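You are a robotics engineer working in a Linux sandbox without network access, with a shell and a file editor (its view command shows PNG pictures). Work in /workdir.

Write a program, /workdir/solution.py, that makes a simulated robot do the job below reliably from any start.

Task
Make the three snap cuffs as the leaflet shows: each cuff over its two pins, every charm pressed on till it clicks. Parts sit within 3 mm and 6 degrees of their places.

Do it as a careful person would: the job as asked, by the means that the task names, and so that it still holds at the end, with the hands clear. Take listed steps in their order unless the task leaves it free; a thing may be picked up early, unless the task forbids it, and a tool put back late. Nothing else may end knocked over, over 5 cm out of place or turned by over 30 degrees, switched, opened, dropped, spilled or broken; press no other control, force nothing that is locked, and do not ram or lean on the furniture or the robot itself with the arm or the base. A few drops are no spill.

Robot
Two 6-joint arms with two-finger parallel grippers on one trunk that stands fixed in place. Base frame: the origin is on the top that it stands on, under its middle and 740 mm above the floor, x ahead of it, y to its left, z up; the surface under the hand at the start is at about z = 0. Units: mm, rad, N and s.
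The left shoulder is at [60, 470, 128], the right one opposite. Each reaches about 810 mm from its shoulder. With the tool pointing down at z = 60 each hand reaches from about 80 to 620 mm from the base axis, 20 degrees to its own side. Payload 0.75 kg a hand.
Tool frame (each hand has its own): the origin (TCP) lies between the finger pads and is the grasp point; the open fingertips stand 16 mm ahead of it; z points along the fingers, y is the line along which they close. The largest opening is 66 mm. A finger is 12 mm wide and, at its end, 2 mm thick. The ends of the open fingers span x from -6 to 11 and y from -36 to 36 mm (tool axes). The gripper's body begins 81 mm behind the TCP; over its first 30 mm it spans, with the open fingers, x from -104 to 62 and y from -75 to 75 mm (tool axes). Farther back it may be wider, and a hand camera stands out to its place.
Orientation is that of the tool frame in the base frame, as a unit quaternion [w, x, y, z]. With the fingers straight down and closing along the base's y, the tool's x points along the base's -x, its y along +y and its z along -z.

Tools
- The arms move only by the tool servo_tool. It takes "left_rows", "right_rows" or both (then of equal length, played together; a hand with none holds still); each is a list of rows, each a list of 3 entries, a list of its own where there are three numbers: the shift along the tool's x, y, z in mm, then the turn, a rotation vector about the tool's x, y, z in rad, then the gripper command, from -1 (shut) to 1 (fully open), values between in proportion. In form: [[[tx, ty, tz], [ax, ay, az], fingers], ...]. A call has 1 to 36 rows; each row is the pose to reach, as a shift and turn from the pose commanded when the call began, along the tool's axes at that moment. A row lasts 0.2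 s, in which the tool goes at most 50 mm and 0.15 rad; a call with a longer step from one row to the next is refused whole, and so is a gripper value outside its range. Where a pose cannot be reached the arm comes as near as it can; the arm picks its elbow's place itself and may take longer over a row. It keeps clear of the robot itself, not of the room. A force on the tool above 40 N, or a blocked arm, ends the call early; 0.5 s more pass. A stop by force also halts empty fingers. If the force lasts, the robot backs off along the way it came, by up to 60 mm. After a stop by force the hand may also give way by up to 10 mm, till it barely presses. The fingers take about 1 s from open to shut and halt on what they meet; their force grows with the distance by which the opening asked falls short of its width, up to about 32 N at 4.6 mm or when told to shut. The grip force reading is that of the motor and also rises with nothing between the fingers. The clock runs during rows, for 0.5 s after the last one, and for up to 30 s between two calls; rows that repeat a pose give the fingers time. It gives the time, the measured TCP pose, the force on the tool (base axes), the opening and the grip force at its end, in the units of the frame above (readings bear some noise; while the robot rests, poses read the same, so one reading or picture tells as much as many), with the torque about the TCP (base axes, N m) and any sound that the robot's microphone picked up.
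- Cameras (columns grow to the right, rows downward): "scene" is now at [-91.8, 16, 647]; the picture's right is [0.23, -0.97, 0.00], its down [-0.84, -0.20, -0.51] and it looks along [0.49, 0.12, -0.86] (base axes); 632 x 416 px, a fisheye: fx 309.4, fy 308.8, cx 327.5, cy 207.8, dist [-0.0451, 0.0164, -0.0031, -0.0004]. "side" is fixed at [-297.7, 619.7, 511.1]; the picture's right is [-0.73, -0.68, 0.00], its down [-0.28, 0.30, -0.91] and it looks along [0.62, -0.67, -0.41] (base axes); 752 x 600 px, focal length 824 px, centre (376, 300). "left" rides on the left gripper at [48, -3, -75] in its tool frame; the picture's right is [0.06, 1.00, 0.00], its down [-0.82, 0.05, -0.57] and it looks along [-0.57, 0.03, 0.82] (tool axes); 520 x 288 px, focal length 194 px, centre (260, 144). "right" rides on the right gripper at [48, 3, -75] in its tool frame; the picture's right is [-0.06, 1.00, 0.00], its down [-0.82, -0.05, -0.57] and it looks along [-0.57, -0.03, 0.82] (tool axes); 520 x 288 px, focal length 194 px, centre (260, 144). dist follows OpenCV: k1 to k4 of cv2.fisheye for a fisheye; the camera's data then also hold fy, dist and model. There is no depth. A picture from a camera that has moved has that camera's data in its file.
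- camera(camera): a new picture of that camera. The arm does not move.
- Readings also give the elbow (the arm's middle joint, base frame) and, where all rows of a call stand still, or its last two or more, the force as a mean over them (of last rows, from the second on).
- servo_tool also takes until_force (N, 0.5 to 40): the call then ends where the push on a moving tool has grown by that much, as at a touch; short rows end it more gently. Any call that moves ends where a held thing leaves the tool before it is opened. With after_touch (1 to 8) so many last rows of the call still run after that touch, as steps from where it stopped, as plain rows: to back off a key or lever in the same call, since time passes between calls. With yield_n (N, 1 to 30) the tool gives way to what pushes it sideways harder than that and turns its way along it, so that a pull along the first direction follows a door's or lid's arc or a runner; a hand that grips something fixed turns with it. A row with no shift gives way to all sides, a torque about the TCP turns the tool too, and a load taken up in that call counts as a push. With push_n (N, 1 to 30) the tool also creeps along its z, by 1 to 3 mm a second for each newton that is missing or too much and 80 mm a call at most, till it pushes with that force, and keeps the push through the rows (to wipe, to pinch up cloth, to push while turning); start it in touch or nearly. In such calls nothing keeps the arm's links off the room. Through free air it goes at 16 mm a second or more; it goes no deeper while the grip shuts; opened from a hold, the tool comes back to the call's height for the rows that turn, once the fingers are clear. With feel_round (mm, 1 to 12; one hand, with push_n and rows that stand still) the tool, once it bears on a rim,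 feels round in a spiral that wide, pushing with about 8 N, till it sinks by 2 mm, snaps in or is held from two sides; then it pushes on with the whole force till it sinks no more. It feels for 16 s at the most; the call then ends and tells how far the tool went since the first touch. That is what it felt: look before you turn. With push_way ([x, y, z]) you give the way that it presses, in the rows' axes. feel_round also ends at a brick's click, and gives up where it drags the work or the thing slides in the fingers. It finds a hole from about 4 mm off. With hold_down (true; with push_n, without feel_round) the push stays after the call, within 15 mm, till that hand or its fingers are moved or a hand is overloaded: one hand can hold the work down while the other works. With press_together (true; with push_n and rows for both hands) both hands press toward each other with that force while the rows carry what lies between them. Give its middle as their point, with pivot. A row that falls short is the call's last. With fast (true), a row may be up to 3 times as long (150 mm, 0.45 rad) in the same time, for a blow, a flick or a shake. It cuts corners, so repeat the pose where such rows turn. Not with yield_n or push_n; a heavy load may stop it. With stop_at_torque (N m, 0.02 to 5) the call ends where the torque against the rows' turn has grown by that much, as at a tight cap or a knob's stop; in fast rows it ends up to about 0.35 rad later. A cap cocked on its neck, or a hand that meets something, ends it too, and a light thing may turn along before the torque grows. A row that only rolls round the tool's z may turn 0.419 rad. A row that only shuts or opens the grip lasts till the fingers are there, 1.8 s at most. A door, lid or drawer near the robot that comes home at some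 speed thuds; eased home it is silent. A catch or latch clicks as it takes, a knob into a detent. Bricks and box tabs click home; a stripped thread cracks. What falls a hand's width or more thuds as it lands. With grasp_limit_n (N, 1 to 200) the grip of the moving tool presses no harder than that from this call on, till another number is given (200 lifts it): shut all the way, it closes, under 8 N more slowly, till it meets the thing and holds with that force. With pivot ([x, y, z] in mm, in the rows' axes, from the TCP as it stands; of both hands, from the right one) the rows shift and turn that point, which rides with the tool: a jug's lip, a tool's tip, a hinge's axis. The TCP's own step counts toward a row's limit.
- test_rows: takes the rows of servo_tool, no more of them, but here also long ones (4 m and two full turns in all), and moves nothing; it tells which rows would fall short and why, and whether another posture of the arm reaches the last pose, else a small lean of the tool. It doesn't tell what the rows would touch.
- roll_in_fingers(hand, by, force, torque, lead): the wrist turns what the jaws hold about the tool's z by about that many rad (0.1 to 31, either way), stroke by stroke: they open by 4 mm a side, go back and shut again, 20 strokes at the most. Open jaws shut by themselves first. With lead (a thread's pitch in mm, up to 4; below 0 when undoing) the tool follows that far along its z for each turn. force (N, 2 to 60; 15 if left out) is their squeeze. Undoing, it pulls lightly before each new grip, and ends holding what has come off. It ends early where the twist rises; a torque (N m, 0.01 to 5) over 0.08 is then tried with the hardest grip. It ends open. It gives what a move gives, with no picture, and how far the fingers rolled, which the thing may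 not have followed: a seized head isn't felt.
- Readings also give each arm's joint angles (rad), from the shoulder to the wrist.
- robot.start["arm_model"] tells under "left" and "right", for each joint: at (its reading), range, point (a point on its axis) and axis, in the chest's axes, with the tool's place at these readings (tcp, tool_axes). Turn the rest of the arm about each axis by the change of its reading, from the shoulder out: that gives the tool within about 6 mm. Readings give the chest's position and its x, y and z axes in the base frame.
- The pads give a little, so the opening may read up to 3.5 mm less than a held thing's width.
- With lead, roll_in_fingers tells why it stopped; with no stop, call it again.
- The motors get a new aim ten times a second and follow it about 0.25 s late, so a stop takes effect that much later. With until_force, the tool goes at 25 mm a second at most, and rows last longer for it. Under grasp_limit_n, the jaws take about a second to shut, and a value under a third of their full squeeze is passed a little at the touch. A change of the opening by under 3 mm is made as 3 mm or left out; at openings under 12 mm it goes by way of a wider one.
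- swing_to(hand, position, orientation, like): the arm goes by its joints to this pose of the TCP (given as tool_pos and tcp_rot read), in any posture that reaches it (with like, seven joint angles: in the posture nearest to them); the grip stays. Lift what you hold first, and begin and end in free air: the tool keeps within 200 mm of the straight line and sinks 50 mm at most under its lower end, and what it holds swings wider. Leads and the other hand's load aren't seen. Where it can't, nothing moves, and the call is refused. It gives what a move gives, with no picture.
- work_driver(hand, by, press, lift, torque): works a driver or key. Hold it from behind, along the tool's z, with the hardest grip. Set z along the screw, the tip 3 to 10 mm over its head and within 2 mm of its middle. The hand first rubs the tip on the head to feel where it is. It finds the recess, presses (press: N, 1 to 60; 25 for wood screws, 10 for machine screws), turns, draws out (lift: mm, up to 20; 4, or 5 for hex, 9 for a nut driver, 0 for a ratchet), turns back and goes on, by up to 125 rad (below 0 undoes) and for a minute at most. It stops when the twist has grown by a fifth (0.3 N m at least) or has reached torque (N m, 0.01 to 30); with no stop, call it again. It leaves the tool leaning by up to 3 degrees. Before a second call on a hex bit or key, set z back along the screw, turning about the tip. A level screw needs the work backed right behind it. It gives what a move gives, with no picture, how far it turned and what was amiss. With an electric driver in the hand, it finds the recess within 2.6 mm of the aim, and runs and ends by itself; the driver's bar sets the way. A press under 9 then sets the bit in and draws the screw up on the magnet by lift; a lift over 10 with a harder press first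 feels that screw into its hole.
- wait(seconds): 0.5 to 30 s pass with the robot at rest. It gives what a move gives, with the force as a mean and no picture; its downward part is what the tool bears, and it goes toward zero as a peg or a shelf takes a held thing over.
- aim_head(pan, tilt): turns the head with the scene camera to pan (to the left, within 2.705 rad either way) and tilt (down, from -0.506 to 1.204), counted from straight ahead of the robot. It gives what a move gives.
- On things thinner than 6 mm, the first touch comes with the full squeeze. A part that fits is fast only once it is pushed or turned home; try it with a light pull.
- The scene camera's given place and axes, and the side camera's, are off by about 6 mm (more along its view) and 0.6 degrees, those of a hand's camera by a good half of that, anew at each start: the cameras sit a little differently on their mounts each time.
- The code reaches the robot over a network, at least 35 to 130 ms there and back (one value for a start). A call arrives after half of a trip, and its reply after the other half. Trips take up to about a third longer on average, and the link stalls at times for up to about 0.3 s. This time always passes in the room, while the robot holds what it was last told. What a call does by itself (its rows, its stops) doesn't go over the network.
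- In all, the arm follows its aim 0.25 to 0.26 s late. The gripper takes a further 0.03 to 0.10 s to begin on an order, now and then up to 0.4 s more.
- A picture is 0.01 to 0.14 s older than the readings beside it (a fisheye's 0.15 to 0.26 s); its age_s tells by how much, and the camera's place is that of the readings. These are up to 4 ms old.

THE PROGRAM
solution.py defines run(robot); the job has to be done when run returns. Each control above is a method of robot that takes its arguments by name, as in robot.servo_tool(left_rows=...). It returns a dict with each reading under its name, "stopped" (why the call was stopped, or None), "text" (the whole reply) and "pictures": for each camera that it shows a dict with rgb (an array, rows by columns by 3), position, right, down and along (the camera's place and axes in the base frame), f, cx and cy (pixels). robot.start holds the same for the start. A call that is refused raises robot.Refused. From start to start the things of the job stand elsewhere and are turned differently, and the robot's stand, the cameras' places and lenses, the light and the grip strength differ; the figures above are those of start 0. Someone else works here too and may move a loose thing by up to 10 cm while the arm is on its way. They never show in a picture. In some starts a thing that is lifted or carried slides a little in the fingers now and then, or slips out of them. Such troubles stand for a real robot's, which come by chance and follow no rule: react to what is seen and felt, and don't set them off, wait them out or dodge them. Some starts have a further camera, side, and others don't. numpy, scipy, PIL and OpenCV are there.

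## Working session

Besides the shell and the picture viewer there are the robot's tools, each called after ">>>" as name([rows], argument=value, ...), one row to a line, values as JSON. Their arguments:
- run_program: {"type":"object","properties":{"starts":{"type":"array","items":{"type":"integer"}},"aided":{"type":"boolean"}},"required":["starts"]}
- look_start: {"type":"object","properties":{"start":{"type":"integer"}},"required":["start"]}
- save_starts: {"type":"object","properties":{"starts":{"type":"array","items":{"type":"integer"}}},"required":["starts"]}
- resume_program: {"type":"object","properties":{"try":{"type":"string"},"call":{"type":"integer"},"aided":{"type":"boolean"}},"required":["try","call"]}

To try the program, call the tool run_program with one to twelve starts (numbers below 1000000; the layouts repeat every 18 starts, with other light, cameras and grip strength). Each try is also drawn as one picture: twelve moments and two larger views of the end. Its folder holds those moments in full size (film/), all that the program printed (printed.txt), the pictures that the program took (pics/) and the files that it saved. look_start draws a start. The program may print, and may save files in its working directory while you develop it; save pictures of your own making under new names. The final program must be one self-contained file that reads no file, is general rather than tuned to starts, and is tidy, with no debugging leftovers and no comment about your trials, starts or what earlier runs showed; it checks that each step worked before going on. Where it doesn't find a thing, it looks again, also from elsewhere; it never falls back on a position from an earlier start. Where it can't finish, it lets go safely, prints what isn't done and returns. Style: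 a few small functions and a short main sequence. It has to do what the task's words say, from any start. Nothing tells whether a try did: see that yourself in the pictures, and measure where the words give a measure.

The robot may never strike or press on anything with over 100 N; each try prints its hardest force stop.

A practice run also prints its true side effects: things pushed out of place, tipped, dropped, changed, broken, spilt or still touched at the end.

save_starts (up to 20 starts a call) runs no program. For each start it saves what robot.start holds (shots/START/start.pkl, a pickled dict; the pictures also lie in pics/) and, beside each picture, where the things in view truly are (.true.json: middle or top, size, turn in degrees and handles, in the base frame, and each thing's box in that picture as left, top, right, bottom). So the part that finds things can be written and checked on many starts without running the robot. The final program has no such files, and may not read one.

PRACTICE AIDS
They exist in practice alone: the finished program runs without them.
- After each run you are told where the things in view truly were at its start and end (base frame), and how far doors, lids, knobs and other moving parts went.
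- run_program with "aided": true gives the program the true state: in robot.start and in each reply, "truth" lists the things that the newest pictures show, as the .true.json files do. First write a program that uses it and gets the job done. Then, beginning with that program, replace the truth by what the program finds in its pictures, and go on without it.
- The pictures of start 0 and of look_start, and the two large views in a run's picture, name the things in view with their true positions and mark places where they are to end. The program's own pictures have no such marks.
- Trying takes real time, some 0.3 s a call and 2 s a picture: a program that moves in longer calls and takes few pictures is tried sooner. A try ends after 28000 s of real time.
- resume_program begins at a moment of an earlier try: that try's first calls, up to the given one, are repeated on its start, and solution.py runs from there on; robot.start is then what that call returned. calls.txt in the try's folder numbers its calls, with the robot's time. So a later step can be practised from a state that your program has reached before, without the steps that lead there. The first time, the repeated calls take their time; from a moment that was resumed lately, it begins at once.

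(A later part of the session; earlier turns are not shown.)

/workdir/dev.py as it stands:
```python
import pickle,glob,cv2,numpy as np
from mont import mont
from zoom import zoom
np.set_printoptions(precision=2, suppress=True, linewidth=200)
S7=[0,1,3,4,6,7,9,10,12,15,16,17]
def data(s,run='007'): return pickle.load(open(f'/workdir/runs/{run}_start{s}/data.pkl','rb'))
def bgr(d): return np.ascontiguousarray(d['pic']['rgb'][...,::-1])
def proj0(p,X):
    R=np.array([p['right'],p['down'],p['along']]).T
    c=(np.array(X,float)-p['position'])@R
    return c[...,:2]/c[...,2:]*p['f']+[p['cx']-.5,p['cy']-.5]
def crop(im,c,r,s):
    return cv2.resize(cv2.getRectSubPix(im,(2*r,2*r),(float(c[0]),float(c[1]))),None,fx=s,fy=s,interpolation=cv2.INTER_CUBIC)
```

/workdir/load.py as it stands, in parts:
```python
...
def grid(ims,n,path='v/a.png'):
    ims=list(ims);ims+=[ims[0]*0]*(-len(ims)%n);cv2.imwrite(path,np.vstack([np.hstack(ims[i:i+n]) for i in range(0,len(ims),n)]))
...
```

>>> run_program(starts=[311,312,313,314,315,316,317,318,319,320,321,322])

```text
start 311: the program ran to its end; ended at 1026 s after 651 calls; force stops 0; side effects: none; picture: runs/046_start311/film.png
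truly, at the start (base frame, mm): brown leather cuff middle [241.0, 123.0, 20.0], turned 19.0 degrees; black leather cuff middle [214.0, 203.0, 20.0], turned 19.0 degrees; beige leather cuff middle [228.0, 163.0, 20.0], turned 19.0 degrees; teal snap charm middle [232.0, -33.0, 19.0], turned -32.0 degrees; yellow snap charm middle [405.0, -97.0, 7.0], turned -145.0 degrees; teal snap charm middle [301.0, -419.0, 7.0], turned 37.0 degrees; red snap charm middle [95.0, -158.0, 7.0], turned -46.0 degrees; white snap charm middle [98.0, -78.0, 7.0], turned 60.0 degrees; white snap charm middle [388.0, 68.0, 7.0], turned 15.0 degrees; red snap charm middle [144.0, -87.0, 7.0], turned 132.0 degrees; purple snap charm middle [234.0, -426.0, 7.0], turned -155.0 degrees; green snap charm middle [282.0, -146.0, 19.0], turned 1.0 degrees; purple snap charm middle [215.0, -472.0, 7.0], turned 2.0 degrees; pen leaflet middle [538.0, 600.0, 133.0], turned -90.0 degrees; black round bead middle [317.0, 452.0, 15.0], turned 90.0 degrees; black round bead middle [279.0, 452.0, 15.0], turned 90.0 degrees
truly, at the end (base frame, mm): brown leather cuff middle [302.0, -60.0, 24.0], turned -90.0 degrees; black leather cuff middle [255.0, -61.0, 24.0], turned -90.0 degrees; beige leather cuff middle [210.0, -60.0, 24.0], turned -90.0 degrees; teal snap charm middle [302.0, -94.0, 31.0], turned 31.0 degrees; yellow snap charm middle [302.0, -60.0, 31.0], turned -135.0 degrees; teal snap charm middle [302.0, -26.0, 31.0], turned 87.0 degrees; red snap charm middle [255.0, -112.0, 31.0], turned -164.0 degrees; white snap charm middle [255.0, -78.0, 31.0], turned -10.0 degrees; white snap charm middle [255.0, -44.0, 31.0], turned -2.0 degrees; red snap charm middle [255.0, -10.0, 31.0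], turned 92.0 degrees; purple snap charm middle [210.0, -94.0, 31.0], turned -98.0 degrees; green snap charm middle [210.0, -60.0, 31.0], turned 81.0 degrees; purple snap charm middle [210.0, -26.0, 31.0], turned 79.0 degrees; black round bead middle [279.0, 452.0, 15.0], turned 90.0 degrees; black round bead middle [317.0, 452.0, 15.0], turned 90.0 degrees; red letter bead middle [241.0, 452.0, 15.0], turned -90.0 degrees
All three cuffs are made.

start 312: the program ran to its end; ended at 825 s after 562 calls; force stops 0; side effects: none; picture: runs/046_start312/film.png
truly, at the start (base frame, mm): brown leather cuff middle [398.0, 206.0, 20.0], turned 7.0 degrees; black leather cuff middle [389.0, 289.0, 20.0], turned 7.0 degrees; beige leather cuff middle [394.0, 247.0, 20.0], turned 7.0 degrees; teal snap charm middle [426.0, -301.0, 8.0], turned -44.0 degrees; yellow snap charm middle [132.0, -70.0, 7.0], turned -62.0 degrees; teal snap charm middle [480.0, -131.0, 7.0], turned 110.0 degrees; red snap charm middle [475.0, -274.0, 7.0], turned 138.0 degrees; white snap charm middle [434.0, -25.0, 7.0], turned 113.0 degrees; white snap charm middle [188.0, 118.0, 7.0], turned 0.0 degrees; red snap charm middle [135.0, -242.0, 7.0], turned 6.0 degrees; purple snap charm middle [171.0, -353.0, 7.0], turned -43.0 degrees; green snap charm middle [466.0, -177.0, 7.0], turned 112.0 degrees; purple snap charm middle [197.0, -172.0, 7.0], turned -153.0 degrees; black round bead middle [367.0, 502.0, 15.0], turned 90.0 degrees; pink letter bead middle [367.0, 426.0, 15.0], turned -90.0 degrees; white round bead middle [329.0, 464.0, 15.0], turned 90.0 degrees
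truly, at the end (base frame, mm): brown leather cuff middle [351.0, -11.0, 24.0], turned -90.0 degrees; black leather cuff middle [306.0, -10.0, 24.0], turned -90.0 degrees; beige leather cuff middle [258.0, -11.0, 24.0], turned -90.0 degrees; teal snap charm middle [351.0, 23.0, 31.0], turned -1.0 degrees; yellow snap charm middle [351.0, -11.0, 31.0], turned -111.0 degrees; teal snap charm middle [351.0, -45.0, 31.0], turned 129.0 degrees; red snap charm middle [306.0, 41.0, 31.0], turned 147.0 degrees; white snap charm middle [306.0, 7.0, 31.0], turned 127.0 degrees; white snap charm middle [306.0, -27.0, 31.0], turned 7.0 degrees; red snap charm middle [306.0, -61.0, 31.0], turned -11.0 degrees; purple snap charm middle [258.0, -45.0, 31.0], turned -23.0 degrees; green snap charm middle [258.0, -11.0, 31.0], turned 142.0 degrees; purple snap charm middle [258.0, 23.0, 31.0], turned -132.0 degrees; teal round bead middle [291.0, 464.0, 15.0], turned 90.0 degrees; red letter bead middle [291.0, 502.0, 15.0], turned -90.0 degrees; white round bead middle [329.0, 464.0, 15.0], turned 90.0 degrees
All three cuffs are made.

start 313: the program ran to its end; ended at 1092 s after 684 calls; force stops 0; side effects: none; picture: runs/046_start313/film.png
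truly, at the start (base frame, mm): brown leather cuff middle [297.0, 181.0, 20.0], turned -20.0 degrees; black leather cuff middle [325.0, 260.0, 20.0], turned -20.0 degrees; beige leather cuff middle [311.0, 220.0, 20.0], turned -20.0 degrees; teal snap charm middle [323.0, -370.0, 7.0], turned -2.0 degrees; yellow snap charm middle [490.0, -306.0, 7.0], turned 83.0 degrees; teal snap charm middle [103.0, 24.0, 7.0], turned 53.0 degrees; red snap charm middle [325.0, -138.0, 7.0], turned 134.0 degrees; white snap charm middle [437.0, -116.0, 7.0], turned -18.0 degrees; white snap charm middle [179.0, -78.0, 7.0], turned -70.0 degrees; red snap charm middle [67.0, -132.0, 7.0], turned 48.0 degrees; purple snap charm middle [416.0, 76.0, 7.0], turned 118.0 degrees; green snap charm middle [429.0, -196.0, 7.0], turned -11.0 degrees; purple snap charm middle [460.0, 10.0, 7.0], turned -74.0 degrees; cuff rest middle [311.0, 220.0, 8.0], turned -110.0 degrees; cuff leaflet middle [625.0, 10.0, 133.0], turned -80.0 degrees; charm board middle [328.0, -250.0, 7.0], turned -86.0 degrees
truly, at the end (base frame, mm): brown leather cuff middle [351.0, -11.0, 24.0], turned -90.0 degrees; black leather cuff middle [304.0, -11.0, 24.0], turned -90.0 degrees; beige leather cuff middle [259.0, -10.0, 24.0], turned 90.0 degrees; teal snap charm middle [351.0, 23.0, 31.0], turned 39.0 degrees; yellow snap charm middle [351.0, -11.0, 31.0], turned 121.0 degrees; teal snap charm middle [351.0, -45.0, 31.0], turned 123.0 degrees; red snap charm middle [304.0, 40.0, 31.0], turned 141.0 degrees; white snap charm middle [304.0, 6.0, 31.0], turned 2.0 degrees; white snap charm middle [304.0, -28.0, 31.0], turned -69.0 degrees; red snap charm middle [304.0, -62.0, 31.0], turned -45.0 degrees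; purple snap charm middle [259.0, -44.0, 31.0], turned 82.0 degrees; green snap charm middle [259.0, -10.0, 31.0], turned -8.0 degrees; purple snap charm middle [259.0, 24.0, 31.0], turned -58.0 degrees; white round bead middle [329.0, 464.0, 15.0], turned 90.0 degrees; red letter bead middle [291.0, 502.0, 15.0], turned -90.0 degrees; blue letter bead middle [291.0, 426.0, 15.0], turned -90.0 degrees
Trouble: a charm could not be gripped
All three cuffs are made.

start 314: the program ran to its end; ended at 1017 s after 673 calls; force stops 0; side effects: none; picture: runs/046_start314/film.png
truly, at the start (base frame, mm): brown leather cuff middle [232.0, 203.0, 20.0], turned -9.0 degrees; black leather cuff middle [246.0, 286.0, 20.0], turned -9.0 degrees; beige leather cuff middle [239.0, 244.0, 20.0], turned -9.0 degrees; teal snap charm middle [312.0, -338.0, 7.0], turned 169.0 degrees; yellow snap charm middle [482.0, -368.0, 7.0], turned -82.0 degrees; teal snap charm middle [449.0, -111.0, 7.0], turned 180.0 degrees; red snap charm middle [74.0, -298.0, 7.0], turned -12.0 degrees; white snap charm middle [158.0, 37.0, 7.0], turned 144.0 degrees; white snap charm middle [405.0, -134.0, 7.0], turned -60.0 degrees; red snap charm middle [59.0, -149.0, 7.0], turned 145.0 degrees; purple snap charm middle [188.0, -67.0, 7.0], turned -70.0 degrees; green snap charm middle [324.0, -91.0, 19.0], turned -151.0 degrees; purple snap charm middle [361.0, -274.0, 15.0], turned 130.0 degrees; black round bead middle [367.0, 502.0, 15.0], turned 90.0 degrees; pink letter bead middle [367.0, 426.0, 15.0], turned -90.0 degrees; black round bead middle [329.0, 502.0, 15.0], turned 90.0 degrees
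truly, at the end (base frame, mm): brown leather cuff middle [350.0, -11.0, 24.0], turned -90.0 degrees; black leather cuff middle [305.0, -11.0, 24.0], turned -90.0 degrees; beige leather cuff middle [258.0, -11.0, 24.0], turned -90.0 degrees; teal snap charm middle [350.0, -45.0, 31.0], turned -164.0 degrees; yellow snap charm middle [350.0, -11.0, 31.0], turned -38.0 degrees; teal snap charm middle [351.0, 23.0, 31.0], turned -164.0 degrees; red snap charm middle [305.0, -62.0, 31.0], turned -145.0 degrees; white snap charm middle [305.0, -28.0, 31.0], turned 165.0 degrees; white snap charm middle [305.0, 6.0, 31.0], turned -41.0 degrees; red snap charm middle [305.0, 40.0, 31.0], turned 129.0 degrees; purple snap charm middle [258.0, -45.0, 31.0], turned -64.0 degrees; green snap charm middle [258.0, -11.0, 31.0], turned -64.0 degrees; purple snap charm middle [258.0, 23.0, 31.0], turned 166.0 degrees; teal round bead middle [291.0, 464.0, 15.0], turned 90.0 degrees; red letter bead middle [291.0, 502.0, 15.0], turned -90.0 degrees; purple letter bead middle [253.0, 464.0, 15.0], turned -90.0 degrees
Trouble: a charm is no longer where it was seen
All three cuffs are made.

start 315: the program ran to its end; ended at 1078 s after 713 calls; force stops 0; side effects: none; picture: runs/046_start315/film.png
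truly, at the start (base frame, mm): brown leather cuff middle [292.0, 197.0, 20.0], turned -5.0 degrees; black leather cuff middle [299.0, 280.0, 20.0], turned -5.0 degrees; beige leather cuff middle [296.0, 238.0, 20.0], turned -5.0 degrees; teal snap charm middle [425.0, -6.0, 7.0], turned -48.0 degrees; yellow snap charm middle [158.0, -124.0, 7.0], turned 122.0 degrees; teal snap charm middle [498.0, -161.0, 7.0], turned 83.0 degrees; red snap charm middle [288.0, -156.0, 7.0], turned 77.0 degrees; white snap charm middle [216.0, 66.0, 7.0], turned -157.0 degrees; white snap charm middle [401.0, -111.0, 7.0], turned -19.0 degrees; red snap charm middle [370.0, 14.0, 19.0], turned 138.0 degrees; purple snap charm middle [424.0, -261.0, 7.0], turned 38.0 degrees; green snap charm middle [160.0, -307.0, 7.0], turned 132.0 degrees; purple snap charm middle [173.0, -358.0, 7.0], turned 168.0 degrees; cuff leaflet middle [588.0, 112.0, 133.0], turned -80.0 degrees; cuff rest middle [296.0, 238.0, 8.0], turned -95.0 degrees; charm board middle [310.0, -245.0, 7.0], turned -90.0 degrees
truly, at the end (base frame, mm): brown leather cuff middle [351.0, -11.0, 24.0], turned -90.0 degrees; black leather cuff middle [304.0, -11.0, 24.0], turned -90.0 degrees; beige leather cuff middle [259.0, -11.0, 24.0], turned -90.0 degrees; teal snap charm middle [351.0, -45.0, 31.0], turned -54.0 degrees; yellow snap charm middle [351.0, -11.0, 31.0], turned 123.0 degrees; teal snap charm middle [351.0, 23.0, 31.0], turned 152.0 degrees; red snap charm middle [304.0, 40.0, 31.0], turned -117.0 degrees; white snap charm middle [304.0, -28.0, 31.0], turned 152.0 degrees; white snap charm middle [304.0, 6.0, 31.0], turned -26.0 degrees; red snap charm middle [304.0, -62.0, 31.0], turned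 39.0 degrees; purple snap charm middle [259.0, 23.0, 31.0], turned 81.0 degrees; green snap charm middle [259.0, -11.0, 31.0], turned -178.0 degrees; purple snap charm middle [260.0, -45.0, 31.0], turned -171.0 degrees; white round bead middle [329.0, 464.0, 15.0], turned 90.0 degrees; teal round bead middle [291.0, 464.0, 15.0], turned 90.0 degrees; blue letter bead middle [291.0, 426.0, 15.0], turned -90.0 degrees
All three cuffs are made.

start 316: the program ran to its end; ended at 930 s after 605 calls; force stops 0; side effects: none; picture: runs/046_start316/film.png
truly, at the start (base frame, mm): brown leather cuff middle [361.0, 200.0, 20.0], turned -12.0 degrees; black leather cuff middle [379.0, 282.0, 20.0], turned -12.0 degrees; beige leather cuff middle [370.0, 241.0, 20.0], turned -12.0 degrees; teal snap charm middle [435.0, -186.0, 7.0], turned -118.0 degrees; yellow snap charm middle [120.0, -216.0, 7.0], turned 38.0 degrees; teal snap charm middle [369.0, -381.0, 7.0], turned -169.0 degrees; red snap charm middle [319.0, -182.0, 15.0], turned 121.0 degrees; white snap charm middle [420.0, -226.0, 7.0], turned 9.0 degrees; white snap charm middle [153.0, -94.0, 7.0], turned 144.0 degrees; red snap charm middle [209.0, 75.0, 7.0], turned -15.0 degrees; purple snap charm middle [453.0, -286.0, 7.0], turned 70.0 degrees; green snap charm middle [425.0, -22.0, 7.0], turned -50.0 degrees; purple snap charm middle [141.0, -139.0, 7.0], turned 135.0 degrees; charm board middle [306.0, -231.0, 7.0], turned -94.0 degrees; cuff rest middle [370.0, 241.0, 8.0], turned -102.0 degrees; cuff leaflet middle [614.0, -56.0, 133.0], turned -80.0 degrees
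truly, at the end (base frame, mm): brown leather cuff middle [350.0, -10.0, 24.0], turned -90.0 degrees; black leather cuff middle [304.0, -11.0, 24.0], turned -90.0 degrees; beige leather cuff middle [259.0, -11.0, 24.0], turned -90.0 degrees; teal snap charm middle [350.0, -44.0, 31.0], turned -83.0 degrees; yellow snap charm middle [350.0, -10.0, 31.0], turned 6.0 degrees; teal snap charm middle [350.0, 24.0, 31.0], turned -132.0 degrees; red snap charm middle [305.0, -62.0, 31.0], turned -120.0 degrees; white snap charm middle [304.0, 6.0, 31.0], turned 38.0 degrees; white snap charm middle [305.0, -28.0, 31.0], turned -158.0 degrees; red snap charm middle [304.0, 40.0, 31.0], turned 50.0 degrees; purple snap charm middle [259.0, 23.0, 31.0], turned 113.0 degrees; green snap charm middle [259.0, -11.0, 31.0], turned -34.0 degrees; purple snap charm middle [259.0, -45.0, 31.0], turned 109.0 degrees; red letter bead middle [291.0, 502.0, 15.0], turned -90.0 degrees; blue letter bead middle [291.0, 426.0, 15.0], turned -90.0 degrees; purple letter bead middle [253.0, 464.0, 15.0], turned -90.0 degrees
All three cuffs are made.

start 317: the program ran to its end; ended at 966 s after 651 calls; force stops 0; side effects: none; picture: runs/046_start317/film.png
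truly, at the start (base frame, mm): brown leather cuff middle [310.0, 207.0, 20.0], turned 10.0 degrees; black leather cuff middle [295.0, 289.0, 20.0], turned 10.0 degrees; beige leather cuff middle [302.0, 248.0, 20.0], turned 10.0 degrees; teal snap charm middle [354.0, -331.0, 7.0], turned 133.0 degrees; yellow snap charm middle [214.0, -88.0, 7.0], turned -137.0 degrees; teal snap charm middle [408.0, -105.0, 7.0], turned -104.0 degrees; red snap charm middle [330.0, -29.0, 19.0], turned 137.0 degrees; white snap charm middle [147.0, -94.0, 7.0], turned -24.0 degrees; white snap charm middle [414.0, 29.0, 7.0], turned -143.0 degrees; red snap charm middle [118.0, -146.0, 7.0], turned 173.0 degrees; purple snap charm middle [275.0, -249.0, 15.0], turned -81.0 degrees; green snap charm middle [182.0, -177.0, 7.0], turned 44.0 degrees; purple snap charm middle [154.0, -309.0, 7.0], turned -56.0 degrees; charm board middle [306.0, -235.0, 7.0], turned -86.0 degrees; cuff rest middle [302.0, 248.0, 8.0], turned -80.0 degrees; cuff leaflet middle [603.0, -114.0, 133.0], turned -92.0 degrees
truly, at the end (base frame, mm): brown leather cuff middle [351.0, -10.0, 24.0], turned -90.0 degrees; black leather cuff middle [305.0, -11.0, 24.0], turned -90.0 degrees; beige leather cuff middle [260.0, -10.0, 24.0], turned 90.0 degrees; teal snap charm middle [351.0, -44.0, 31.0], turned 161.0 degrees; yellow snap charm middle [351.0, -10.0, 31.0], turned -87.0 degrees; teal snap charm middle [351.0, 24.0, 31.0], turned -91.0 degrees; red snap charm middle [304.0, 40.0, 31.0], turned -142.0 degrees; white snap charm middle [305.0, -28.0, 31.0], turned -11.0 degrees; white snap charm middle [304.0, 6.0, 31.0], turned -133.0 degrees; red snap charm middle [305.0, -62.0, 31.0],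 turned 40.0 degrees; purple snap charm middle [260.0, 24.0, 31.0], turned -41.0 degrees; green snap charm middle [260.0, -10.0, 31.0], turned 53.0 degrees; purple snap charm middle [260.0, -44.0, 31.0], turned -38.0 degrees; teal round bead middle [291.0, 464.0, 15.0], turned 90.0 degrees; white round bead middle [329.0, 464.0, 15.0], turned 90.0 degrees; blue letter bead middle [291.0, 426.0, 15.0], turned -90.0 degrees
Trouble: the beige cuff is not over its pins
All three cuffs are made.

start 318: the program ran to its end; ended at 1222 s after 841 calls; force stops 0; side effects: none; picture: runs/046_start318/film.png
truly, at the start (base frame, mm): brown leather cuff middle [243.0, 187.0, 20.0], turned -20.0 degrees; black leather cuff middle [272.0, 266.0, 20.0], turned -20.0 degrees; beige leather cuff middle [257.0, 226.0, 20.0], turned -20.0 degrees; yellow snap charm middle [254.0, -255.0, 7.0], turned 80.0 degrees; teal snap charm middle [351.0, -233.0, 15.0], turned 7.0 degrees; red snap charm middle [441.0, -84.0, 7.0], turned 133.0 degrees; white snap charm middle [147.0, -136.0, 7.0], turned 39.0 degrees; white snap charm middle [238.0, -95.0, 19.0], turned 118.0 degrees; red snap charm middle [442.0, 33.0, 7.0], turned 1.0 degrees; purple snap charm middle [476.0, -275.0, 7.0], turned -82.0 degrees; green snap charm middle [124.0, -54.0, 7.0], turned 145.0 degrees; purple snap charm middle [437.0, -157.0, 7.0], turned 133.0 degrees; charm board middle [370.0, -261.0, 7.0], turned -98.0 degrees; cuff rest middle [257.0, 226.0, 8.0], turned -110.0 degrees; cuff leaflet middle [616.0, -120.0, 133.0], turned -86.0 degrees; orange letter bead middle [329.0, 388.0, 15.0], turned -90.0 degrees
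truly, at the end (base frame, mm): brown leather cuff middle [351.0, -11.0, 24.0], turned -90.0 degrees; black leather cuff middle [304.0, -10.0, 24.0], turned -90.0 degrees; beige leather cuff middle [259.0, -11.0, 24.0], turned -90.0 degrees; teal snap charm middle [351.0, -45.0, 31.0], turned -166.0 degrees; yellow snap charm middle [351.0, -11.0, 31.0], turned 92.0 degrees; teal snap charm middle [351.0, 23.0, 31.0], turned 46.0 degrees; red snap charm middle [304.0, -61.0, 31.0], turned 133.0 degrees; white snap charm middle [304.0, 7.0, 31.0], turned 20.0 degrees; white snap charm middle [304.0, -27.0, 31.0], turned 165.0 degrees; red snap charm middle [304.0, 41.0, 31.0], turned 20.0 degrees; purple snap charm middle [259.0, 23.0, 31.0], turned 53.0 degrees; green snap charm middle [259.0, -11.0, 31.0], turned 80.0 degrees; purple snap charm middle [259.0, -45.0, 31.0], turned 142.0 degrees; red letter bead middle [291.0, 502.0, 15.0], turned -90.0 degrees; blue letter bead middle [291.0, 426.0, 15.0], turned -90.0 degrees; purple letter bead middle [253.0, 464.0, 15.0], turned -90.0 degrees
Trouble: a charm is no longer where it was seen
All three cuffs are made.

start 319: the program ran to its end; ended at 973 s after 646 calls; force stops 0; side effects: none; picture: runs/046_start319/film.png
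truly, at the start (base frame, mm): brown leather cuff middle [308.0, 223.0, 20.0], turned 13.0 degrees; black leather cuff middle [289.0, 305.0, 20.0], turned 13.0 degrees; beige leather cuff middle [298.0, 264.0, 20.0], turned 13.0 degrees; teal snap charm middle [212.0, 3.0, 7.0], turned 173.0 degrees; yellow snap charm middle [92.0, -245.0, 7.0], turned -117.0 degrees; teal snap charm middle [313.0, -236.0, 15.0], turned -59.0 degrees; red snap charm middle [510.0, -236.0, 7.0], turned -4.0 degrees; white snap charm middle [475.0, -320.0, 7.0], turned -105.0 degrees; white snap charm middle [459.0, -203.0, 7.0], turned 125.0 degrees; red snap charm middle [429.0, 120.0, 7.0], turned -15.0 degrees; purple snap charm middle [108.0, -199.0, 7.0], turned 74.0 degrees; green snap charm middle [332.0, 23.0, 19.0], turned -103.0 degrees; purple snap charm middle [432.0, 26.0, 7.0], turned 96.0 degrees; cuff rest middle [298.0, 264.0, 8.0], turned -77.0 degrees; charm board middle [310.0, -245.0, 7.0], turned -90.0 degrees; yellow letter bead middle [367.0, 388.0, 15.0], turned -90.0 degrees
truly, at the end (base frame, mm): brown leather cuff middle [351.0, -11.0, 24.0], turned -90.0 degrees; black leather cuff middle [305.0, -10.0, 24.0], turned -90.0 degrees; beige leather cuff middle [259.0, -11.0, 24.0], turned -90.0 degrees; teal snap charm middle [351.0, -45.0, 31.0], turned -158.0 degrees; yellow snap charm middle [351.0, -11.0, 31.0], turned -170.0 degrees; teal snap charm middle [350.0, 23.0, 31.0], turned 42.0 degrees; red snap charm middle [305.0, 41.0, 31.0], turned 33.0 degrees; white snap charm middle [305.0, -27.0, 31.0], turned -66.0 degrees; white snap charm middle [305.0, 7.0, 31.0], turned 30.0 degrees; red snap charm middle [305.0, -61.0, 31.0], turned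 -36.0 degrees; purple snap charm middle [259.0, 23.0, 31.0], turned 49.0 degrees; green snap charm middle [259.0, -11.0, 31.0], turned -171.0 degrees; purple snap charm middle [259.0, -45.0, 31.0], turned 124.0 degrees; red letter bead middle [291.0, 502.0, 15.0], turned -90.0 degrees; purple letter bead middle [253.0, 464.0, 15.0], turned -90.0 degrees; blue letter bead middle [291.0, 426.0, 15.0], turned -90.0 degrees
Trouble: a charm is no longer where it was seen
All three cuffs are made.

start 320: the program ran to its end; ended at 900 s after 590 calls; force stops 0; side effects: none; picture: runs/046_start320/film.png
truly, at the start (base frame, mm): brown leather cuff middle [228.0, 192.0, 20.0], turned -10.0 degrees; black leather cuff middle [243.0, 275.0, 20.0], turned -10.0 degrees; beige leather cuff middle [236.0, 233.0, 20.0], turned -10.0 degrees; teal snap charm middle [431.0, -355.0, 7.0], turned 50.0 degrees; yellow snap charm middle [178.0, -234.0, 7.0], turned -46.0 degrees; teal snap charm middle [397.0, -129.0, 7.0], turned 69.0 degrees; red snap charm middle [177.0, -125.0, 7.0], turned 101.0 degrees; white snap charm middle [469.0, -209.0, 7.0], turned -106.0 degrees; white snap charm middle [308.0, -225.0, 18.0], turned 38.0 degrees; red snap charm middle [255.0, -236.0, 15.0], turned -165.0 degrees; purple snap charm middle [481.0, -254.0, 7.0], turned 10.0 degrees; green snap charm middle [148.0, -305.0, 7.0], turned 109.0 degrees; purple snap charm middle [326.0, -389.0, 7.0], turned 92.0 degrees; black round bead middle [367.0, 502.0, 15.0], turned 90.0 degrees; pink letter bead middle [367.0, 426.0, 15.0], turned -90.0 degrees; white round bead middle [329.0, 464.0, 15.0], turned 90.0 degrees
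truly, at the end (base frame, mm): brown leather cuff middle [351.0, -10.0, 24.0], turned -90.0 degrees; black leather cuff middle [304.0, -11.0, 24.0], turned -90.0 degrees; beige leather cuff middle [259.0, -11.0, 24.0], turned -90.0 degrees; teal snap charm middle [350.0, 24.0, 31.0], turned 92.0 degrees; yellow snap charm middle [351.0, -10.0, 31.0], turned -18.0 degrees; teal snap charm middle [351.0, -44.0, 31.0], turned 78.0 degrees; red snap charm middle [304.0, -62.0, 31.0], turned 88.0 degrees; white snap charm middle [304.0, 6.0, 31.0], turned -72.0 degrees; white snap charm middle [304.0, -28.0, 31.0], turned 78.0 degrees; red snap charm middle [305.0, 40.0, 31.0], turned -70.0 degrees; purple snap charm middle [259.0, 23.0, 31.0], turned 65.0 degrees; green snap charm middle [259.0, -11.0, 31.0], turned 131.0 degrees; purple snap charm middle [259.0, -45.0, 31.0], turned 140.0 degrees; teal round bead middle [291.0, 464.0, 15.0], turned 90.0 degrees; white round bead middle [329.0, 464.0, 15.0], turned 90.0 degrees; red letter bead middle [291.0, 502.0, 15.0], turned -90.0 degrees
All three cuffs are made.

start 321: the program ran to its end; ended at 960 s after 671 calls; force stops 0; side effects: none; picture: runs/046_start321/film.png
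truly, at the start (base frame, mm): brown leather cuff middle [207.0, 224.0, 20.0], turned -22.0 degrees; black leather cuff middle [238.0, 302.0, 20.0], turned -22.0 degrees; beige leather cuff middle [223.0, 263.0, 20.0], turned -22.0 degrees; teal snap charm middle [428.0, -351.0, 7.0], turned -85.0 degrees; yellow snap charm middle [349.0, -224.0, 15.0], turned -154.0 degrees; teal snap charm middle [376.0, -380.0, 7.0], turned 21.0 degrees; red snap charm middle [439.0, 19.0, 7.0], turned 46.0 degrees; white snap charm middle [440.0, -84.0, 7.0], turned -82.0 degrees; white snap charm middle [92.0, -268.0, 7.0], turned -19.0 degrees; red snap charm middle [109.0, -123.0, 7.0], turned -168.0 degrees; purple snap charm middle [167.0, -33.0, 7.0], turned 158.0 degrees; green snap charm middle [304.0, -251.0, 15.0], turned 35.0 degrees; purple snap charm middle [214.0, -89.0, 7.0], turned 1.0 degrees; charm board middle [332.0, -233.0, 7.0], turned -102.0 degrees; cuff rest middle [223.0, 263.0, 8.0], turned -112.0 degrees; cuff leaflet middle [620.0, -114.0, 133.0], turned -97.0 degrees
truly, at the end (base frame, mm): brown leather cuff middle [351.0, -11.0, 24.0], turned -90.0 degrees; black leather cuff middle [304.0, -10.0, 24.0], turned -90.0 degrees; beige leather cuff middle [259.0, -11.0, 24.0], turned -90.0 degrees; teal snap charm middle [351.0, 23.0, 31.0], turned -14.0 degrees; yellow snap charm middle [351.0, -11.0, 31.0], turned 133.0 degrees; teal snap charm middle [351.0, -45.0, 31.0], turned 60.0 degrees; red snap charm middle [304.0, 41.0, 31.0], turned 50.0 degrees; white snap charm middle [304.0, 7.0, 31.0], turned -67.0 degrees; white snap charm middle [304.0, -27.0, 31.0], turned -73.0 degrees; red snap charm middle [304.0, -61.0, 31.0], turned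 101.0 degrees; purple snap charm middle [259.0, 23.0, 31.0], turned 141.0 degrees; green snap charm middle [259.0, -11.0, 31.0], turned -11.0 degrees; purple snap charm middle [259.0, -45.0, 31.0], turned 46.0 degrees; red letter bead middle [291.0, 502.0, 15.0], turned -90.0 degrees; blue letter bead middle [291.0, 426.0, 15.0], turned -90.0 degrees; purple letter bead middle [253.0, 464.0, 15.0], turned -90.0 degrees
All three cuffs are made.

start 322: the program ran to its end; ended at 935 s after 670 calls; force stops 0; side effects: none; picture: runs/046_start322/film.png
truly, at the start (base frame, mm): brown leather cuff middle [274.0, 135.0, 20.0], turned -4.0 degrees; black leather cuff middle [280.0, 219.0, 20.0], turned -4.0 degrees; beige leather cuff middle [277.0, 177.0, 20.0], turned -4.0 degrees; teal snap charm middle [305.0, -404.0, 7.0], turned 52.0 degrees; yellow snap charm middle [330.0, -183.0, 7.0], turned 7.0 degrees; teal snap charm middle [135.0, -88.0, 7.0], turned 99.0 degrees; red snap charm middle [531.0, -260.0, 7.0], turned 68.0 degrees; white snap charm middle [123.0, -273.0, 7.0], turned 65.0 degrees; white snap charm middle [400.0, -75.0, 7.0], turned -124.0 degrees; red snap charm middle [337.0, -140.0, 7.0], turned -33.0 degrees; purple snap charm middle [332.0, -380.0, 7.0], turned -140.0 degrees; green snap charm middle [391.0, -191.0, 7.0], turned -45.0 degrees; purple snap charm middle [67.0, -329.0, 7.0], turned -150.0 degrees; pen leaflet middle [538.0, 600.0, 133.0], turned -90.0 degrees; charm board middle [260.0, -295.0, 7.0], turned -90.0 degrees; red letter bead middle [241.0, 452.0, 15.0], turned -90.0 degrees
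truly, at the end (base frame, mm): brown leather cuff middle [302.0, -60.0, 24.0], turned -90.0 degrees; black leather cuff middle [255.0, -61.0, 24.0], turned -90.0 degrees; beige leather cuff middle [210.0, -60.0, 24.0], turned -90.0 degrees; teal snap charm middle [302.0, -26.0, 31.0], turned 98.0 degrees; yellow snap charm middle [302.0, -60.0, 31.0], turned 109.0 degrees; teal snap charm middle [302.0, -94.0, 31.0], turned 46.0 degrees; red snap charm middle [255.0, -10.0, 31.0], turned 126.0 degrees; white snap charm middle [255.0, -78.0, 31.0], turned 53.0 degrees; white snap charm middle [255.0, -44.0, 31.0], turned -106.0 degrees; red snap charm middle [255.0, -112.0, 31.0], turned 20.0 degrees; purple snap charm middle [210.0, -26.0, 31.0], turned 73.0 degrees; green snap charm middle [210.0, -60.0, 31.0], turned -14.0 degrees; purple snap charm middle [210.0, -94.0, 31.0], turned 85.0 degrees; red letter bead middle [241.0, 452.0, 15.0], turned -90.0 degrees; pink letter bead middle [317.0, 376.0, 15.0], turned -90.0 degrees; blue letter bead middle [241.0, 376.0, 15.0], turned -90.0 degrees
All three cuffs are made.
```

```bash
cd /workdir; cmp solution.py runs/046_start322/solution.py && echo same; ls runs/046_start322/film; cat runs/046_start*/printed.txt | sort | uniq -c; cat > t.py <<'E'
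from load import *
ims=[]
for s in range(311,323):
    im=cv2.imread(f'runs/046_start{s}/film.png')[600:1000,0:640]
    im=cv2.resize(im[110:290,200:470],None,fx=1.7,fy=1.7,interpolation=cv2.INTER_CUBIC)
    fs=sorted(glob.glob(f'runs/046_start{s}/film/*.png'))
    a=cv2.imread(fs[-1]) if False else im
    cv2.putText(a,str(s),(3,16),0,.6,(0,255,255),1);ims.append(a)
grid(ims,4)
E
python3 t.py
```

```text
same
00_0s.png
01_35s.png
02_77s.png
03_107s.png
04_154s.png
05_225s.png
06_311s.png
07_429s.png
08_592s.png
09_692s.png
10_811s.png
11_935s.png
     12 All three cuffs are made.
      1 Trouble: a charm could not be gripped
      3 Trouble: a charm is no longer where it was seen
      1 Trouble: the beige cuff is not over its pins
```

View /workdir/v/a.png

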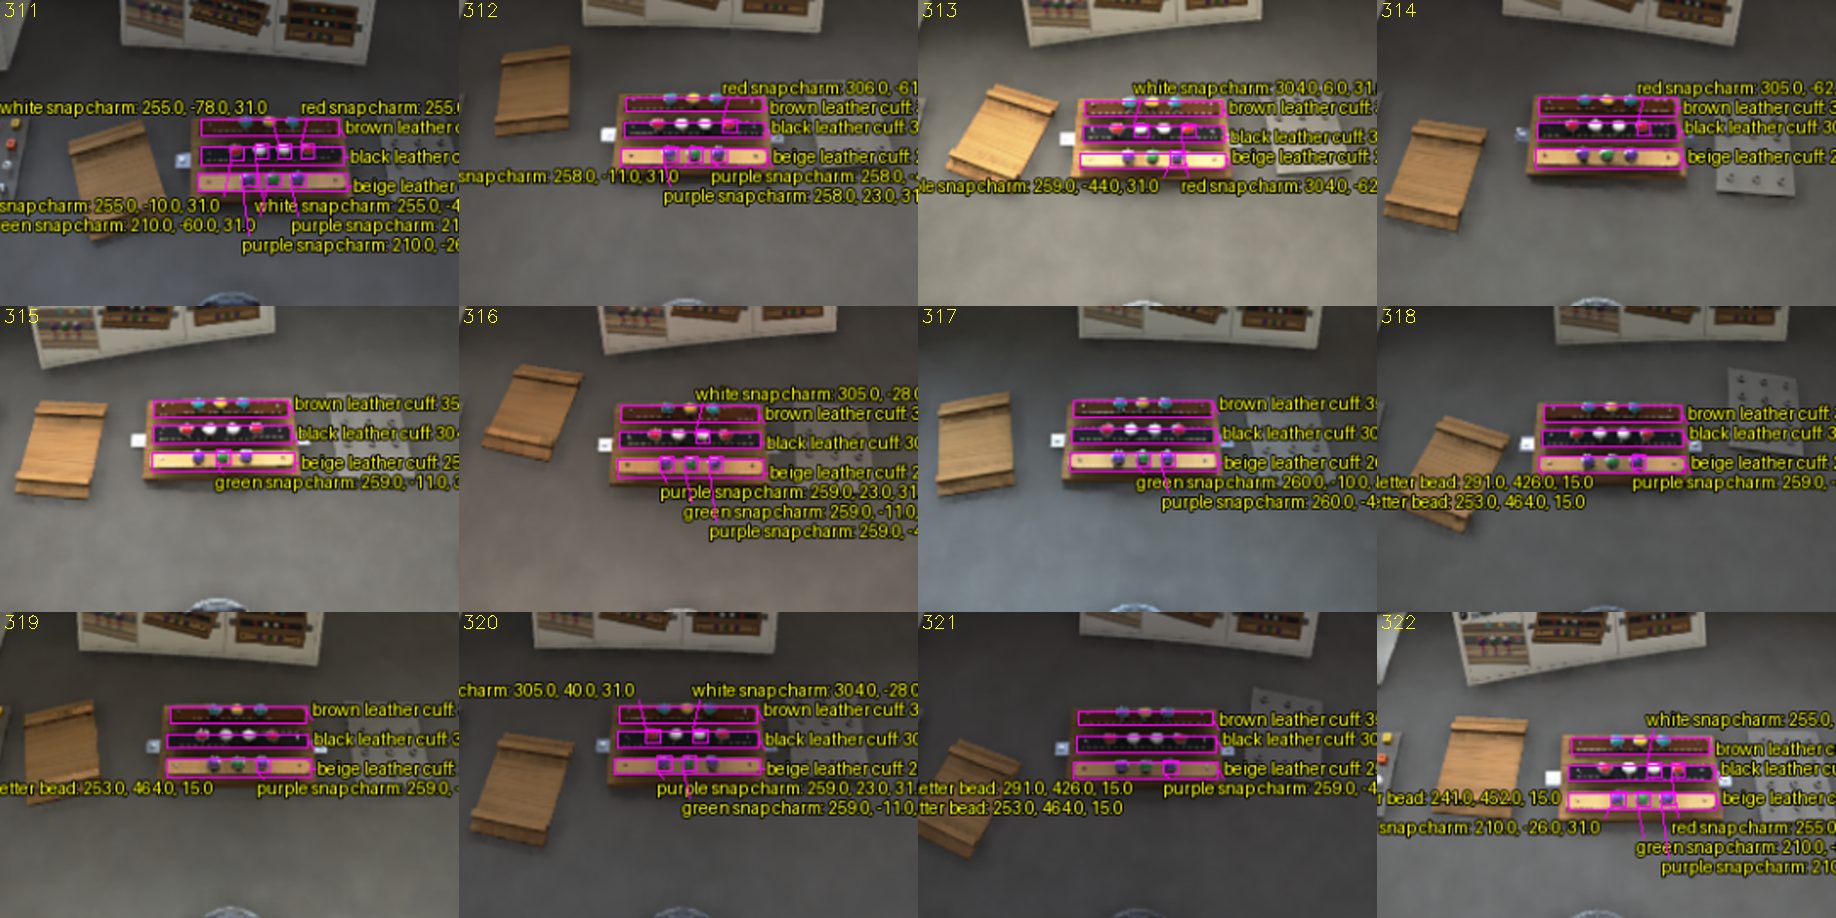

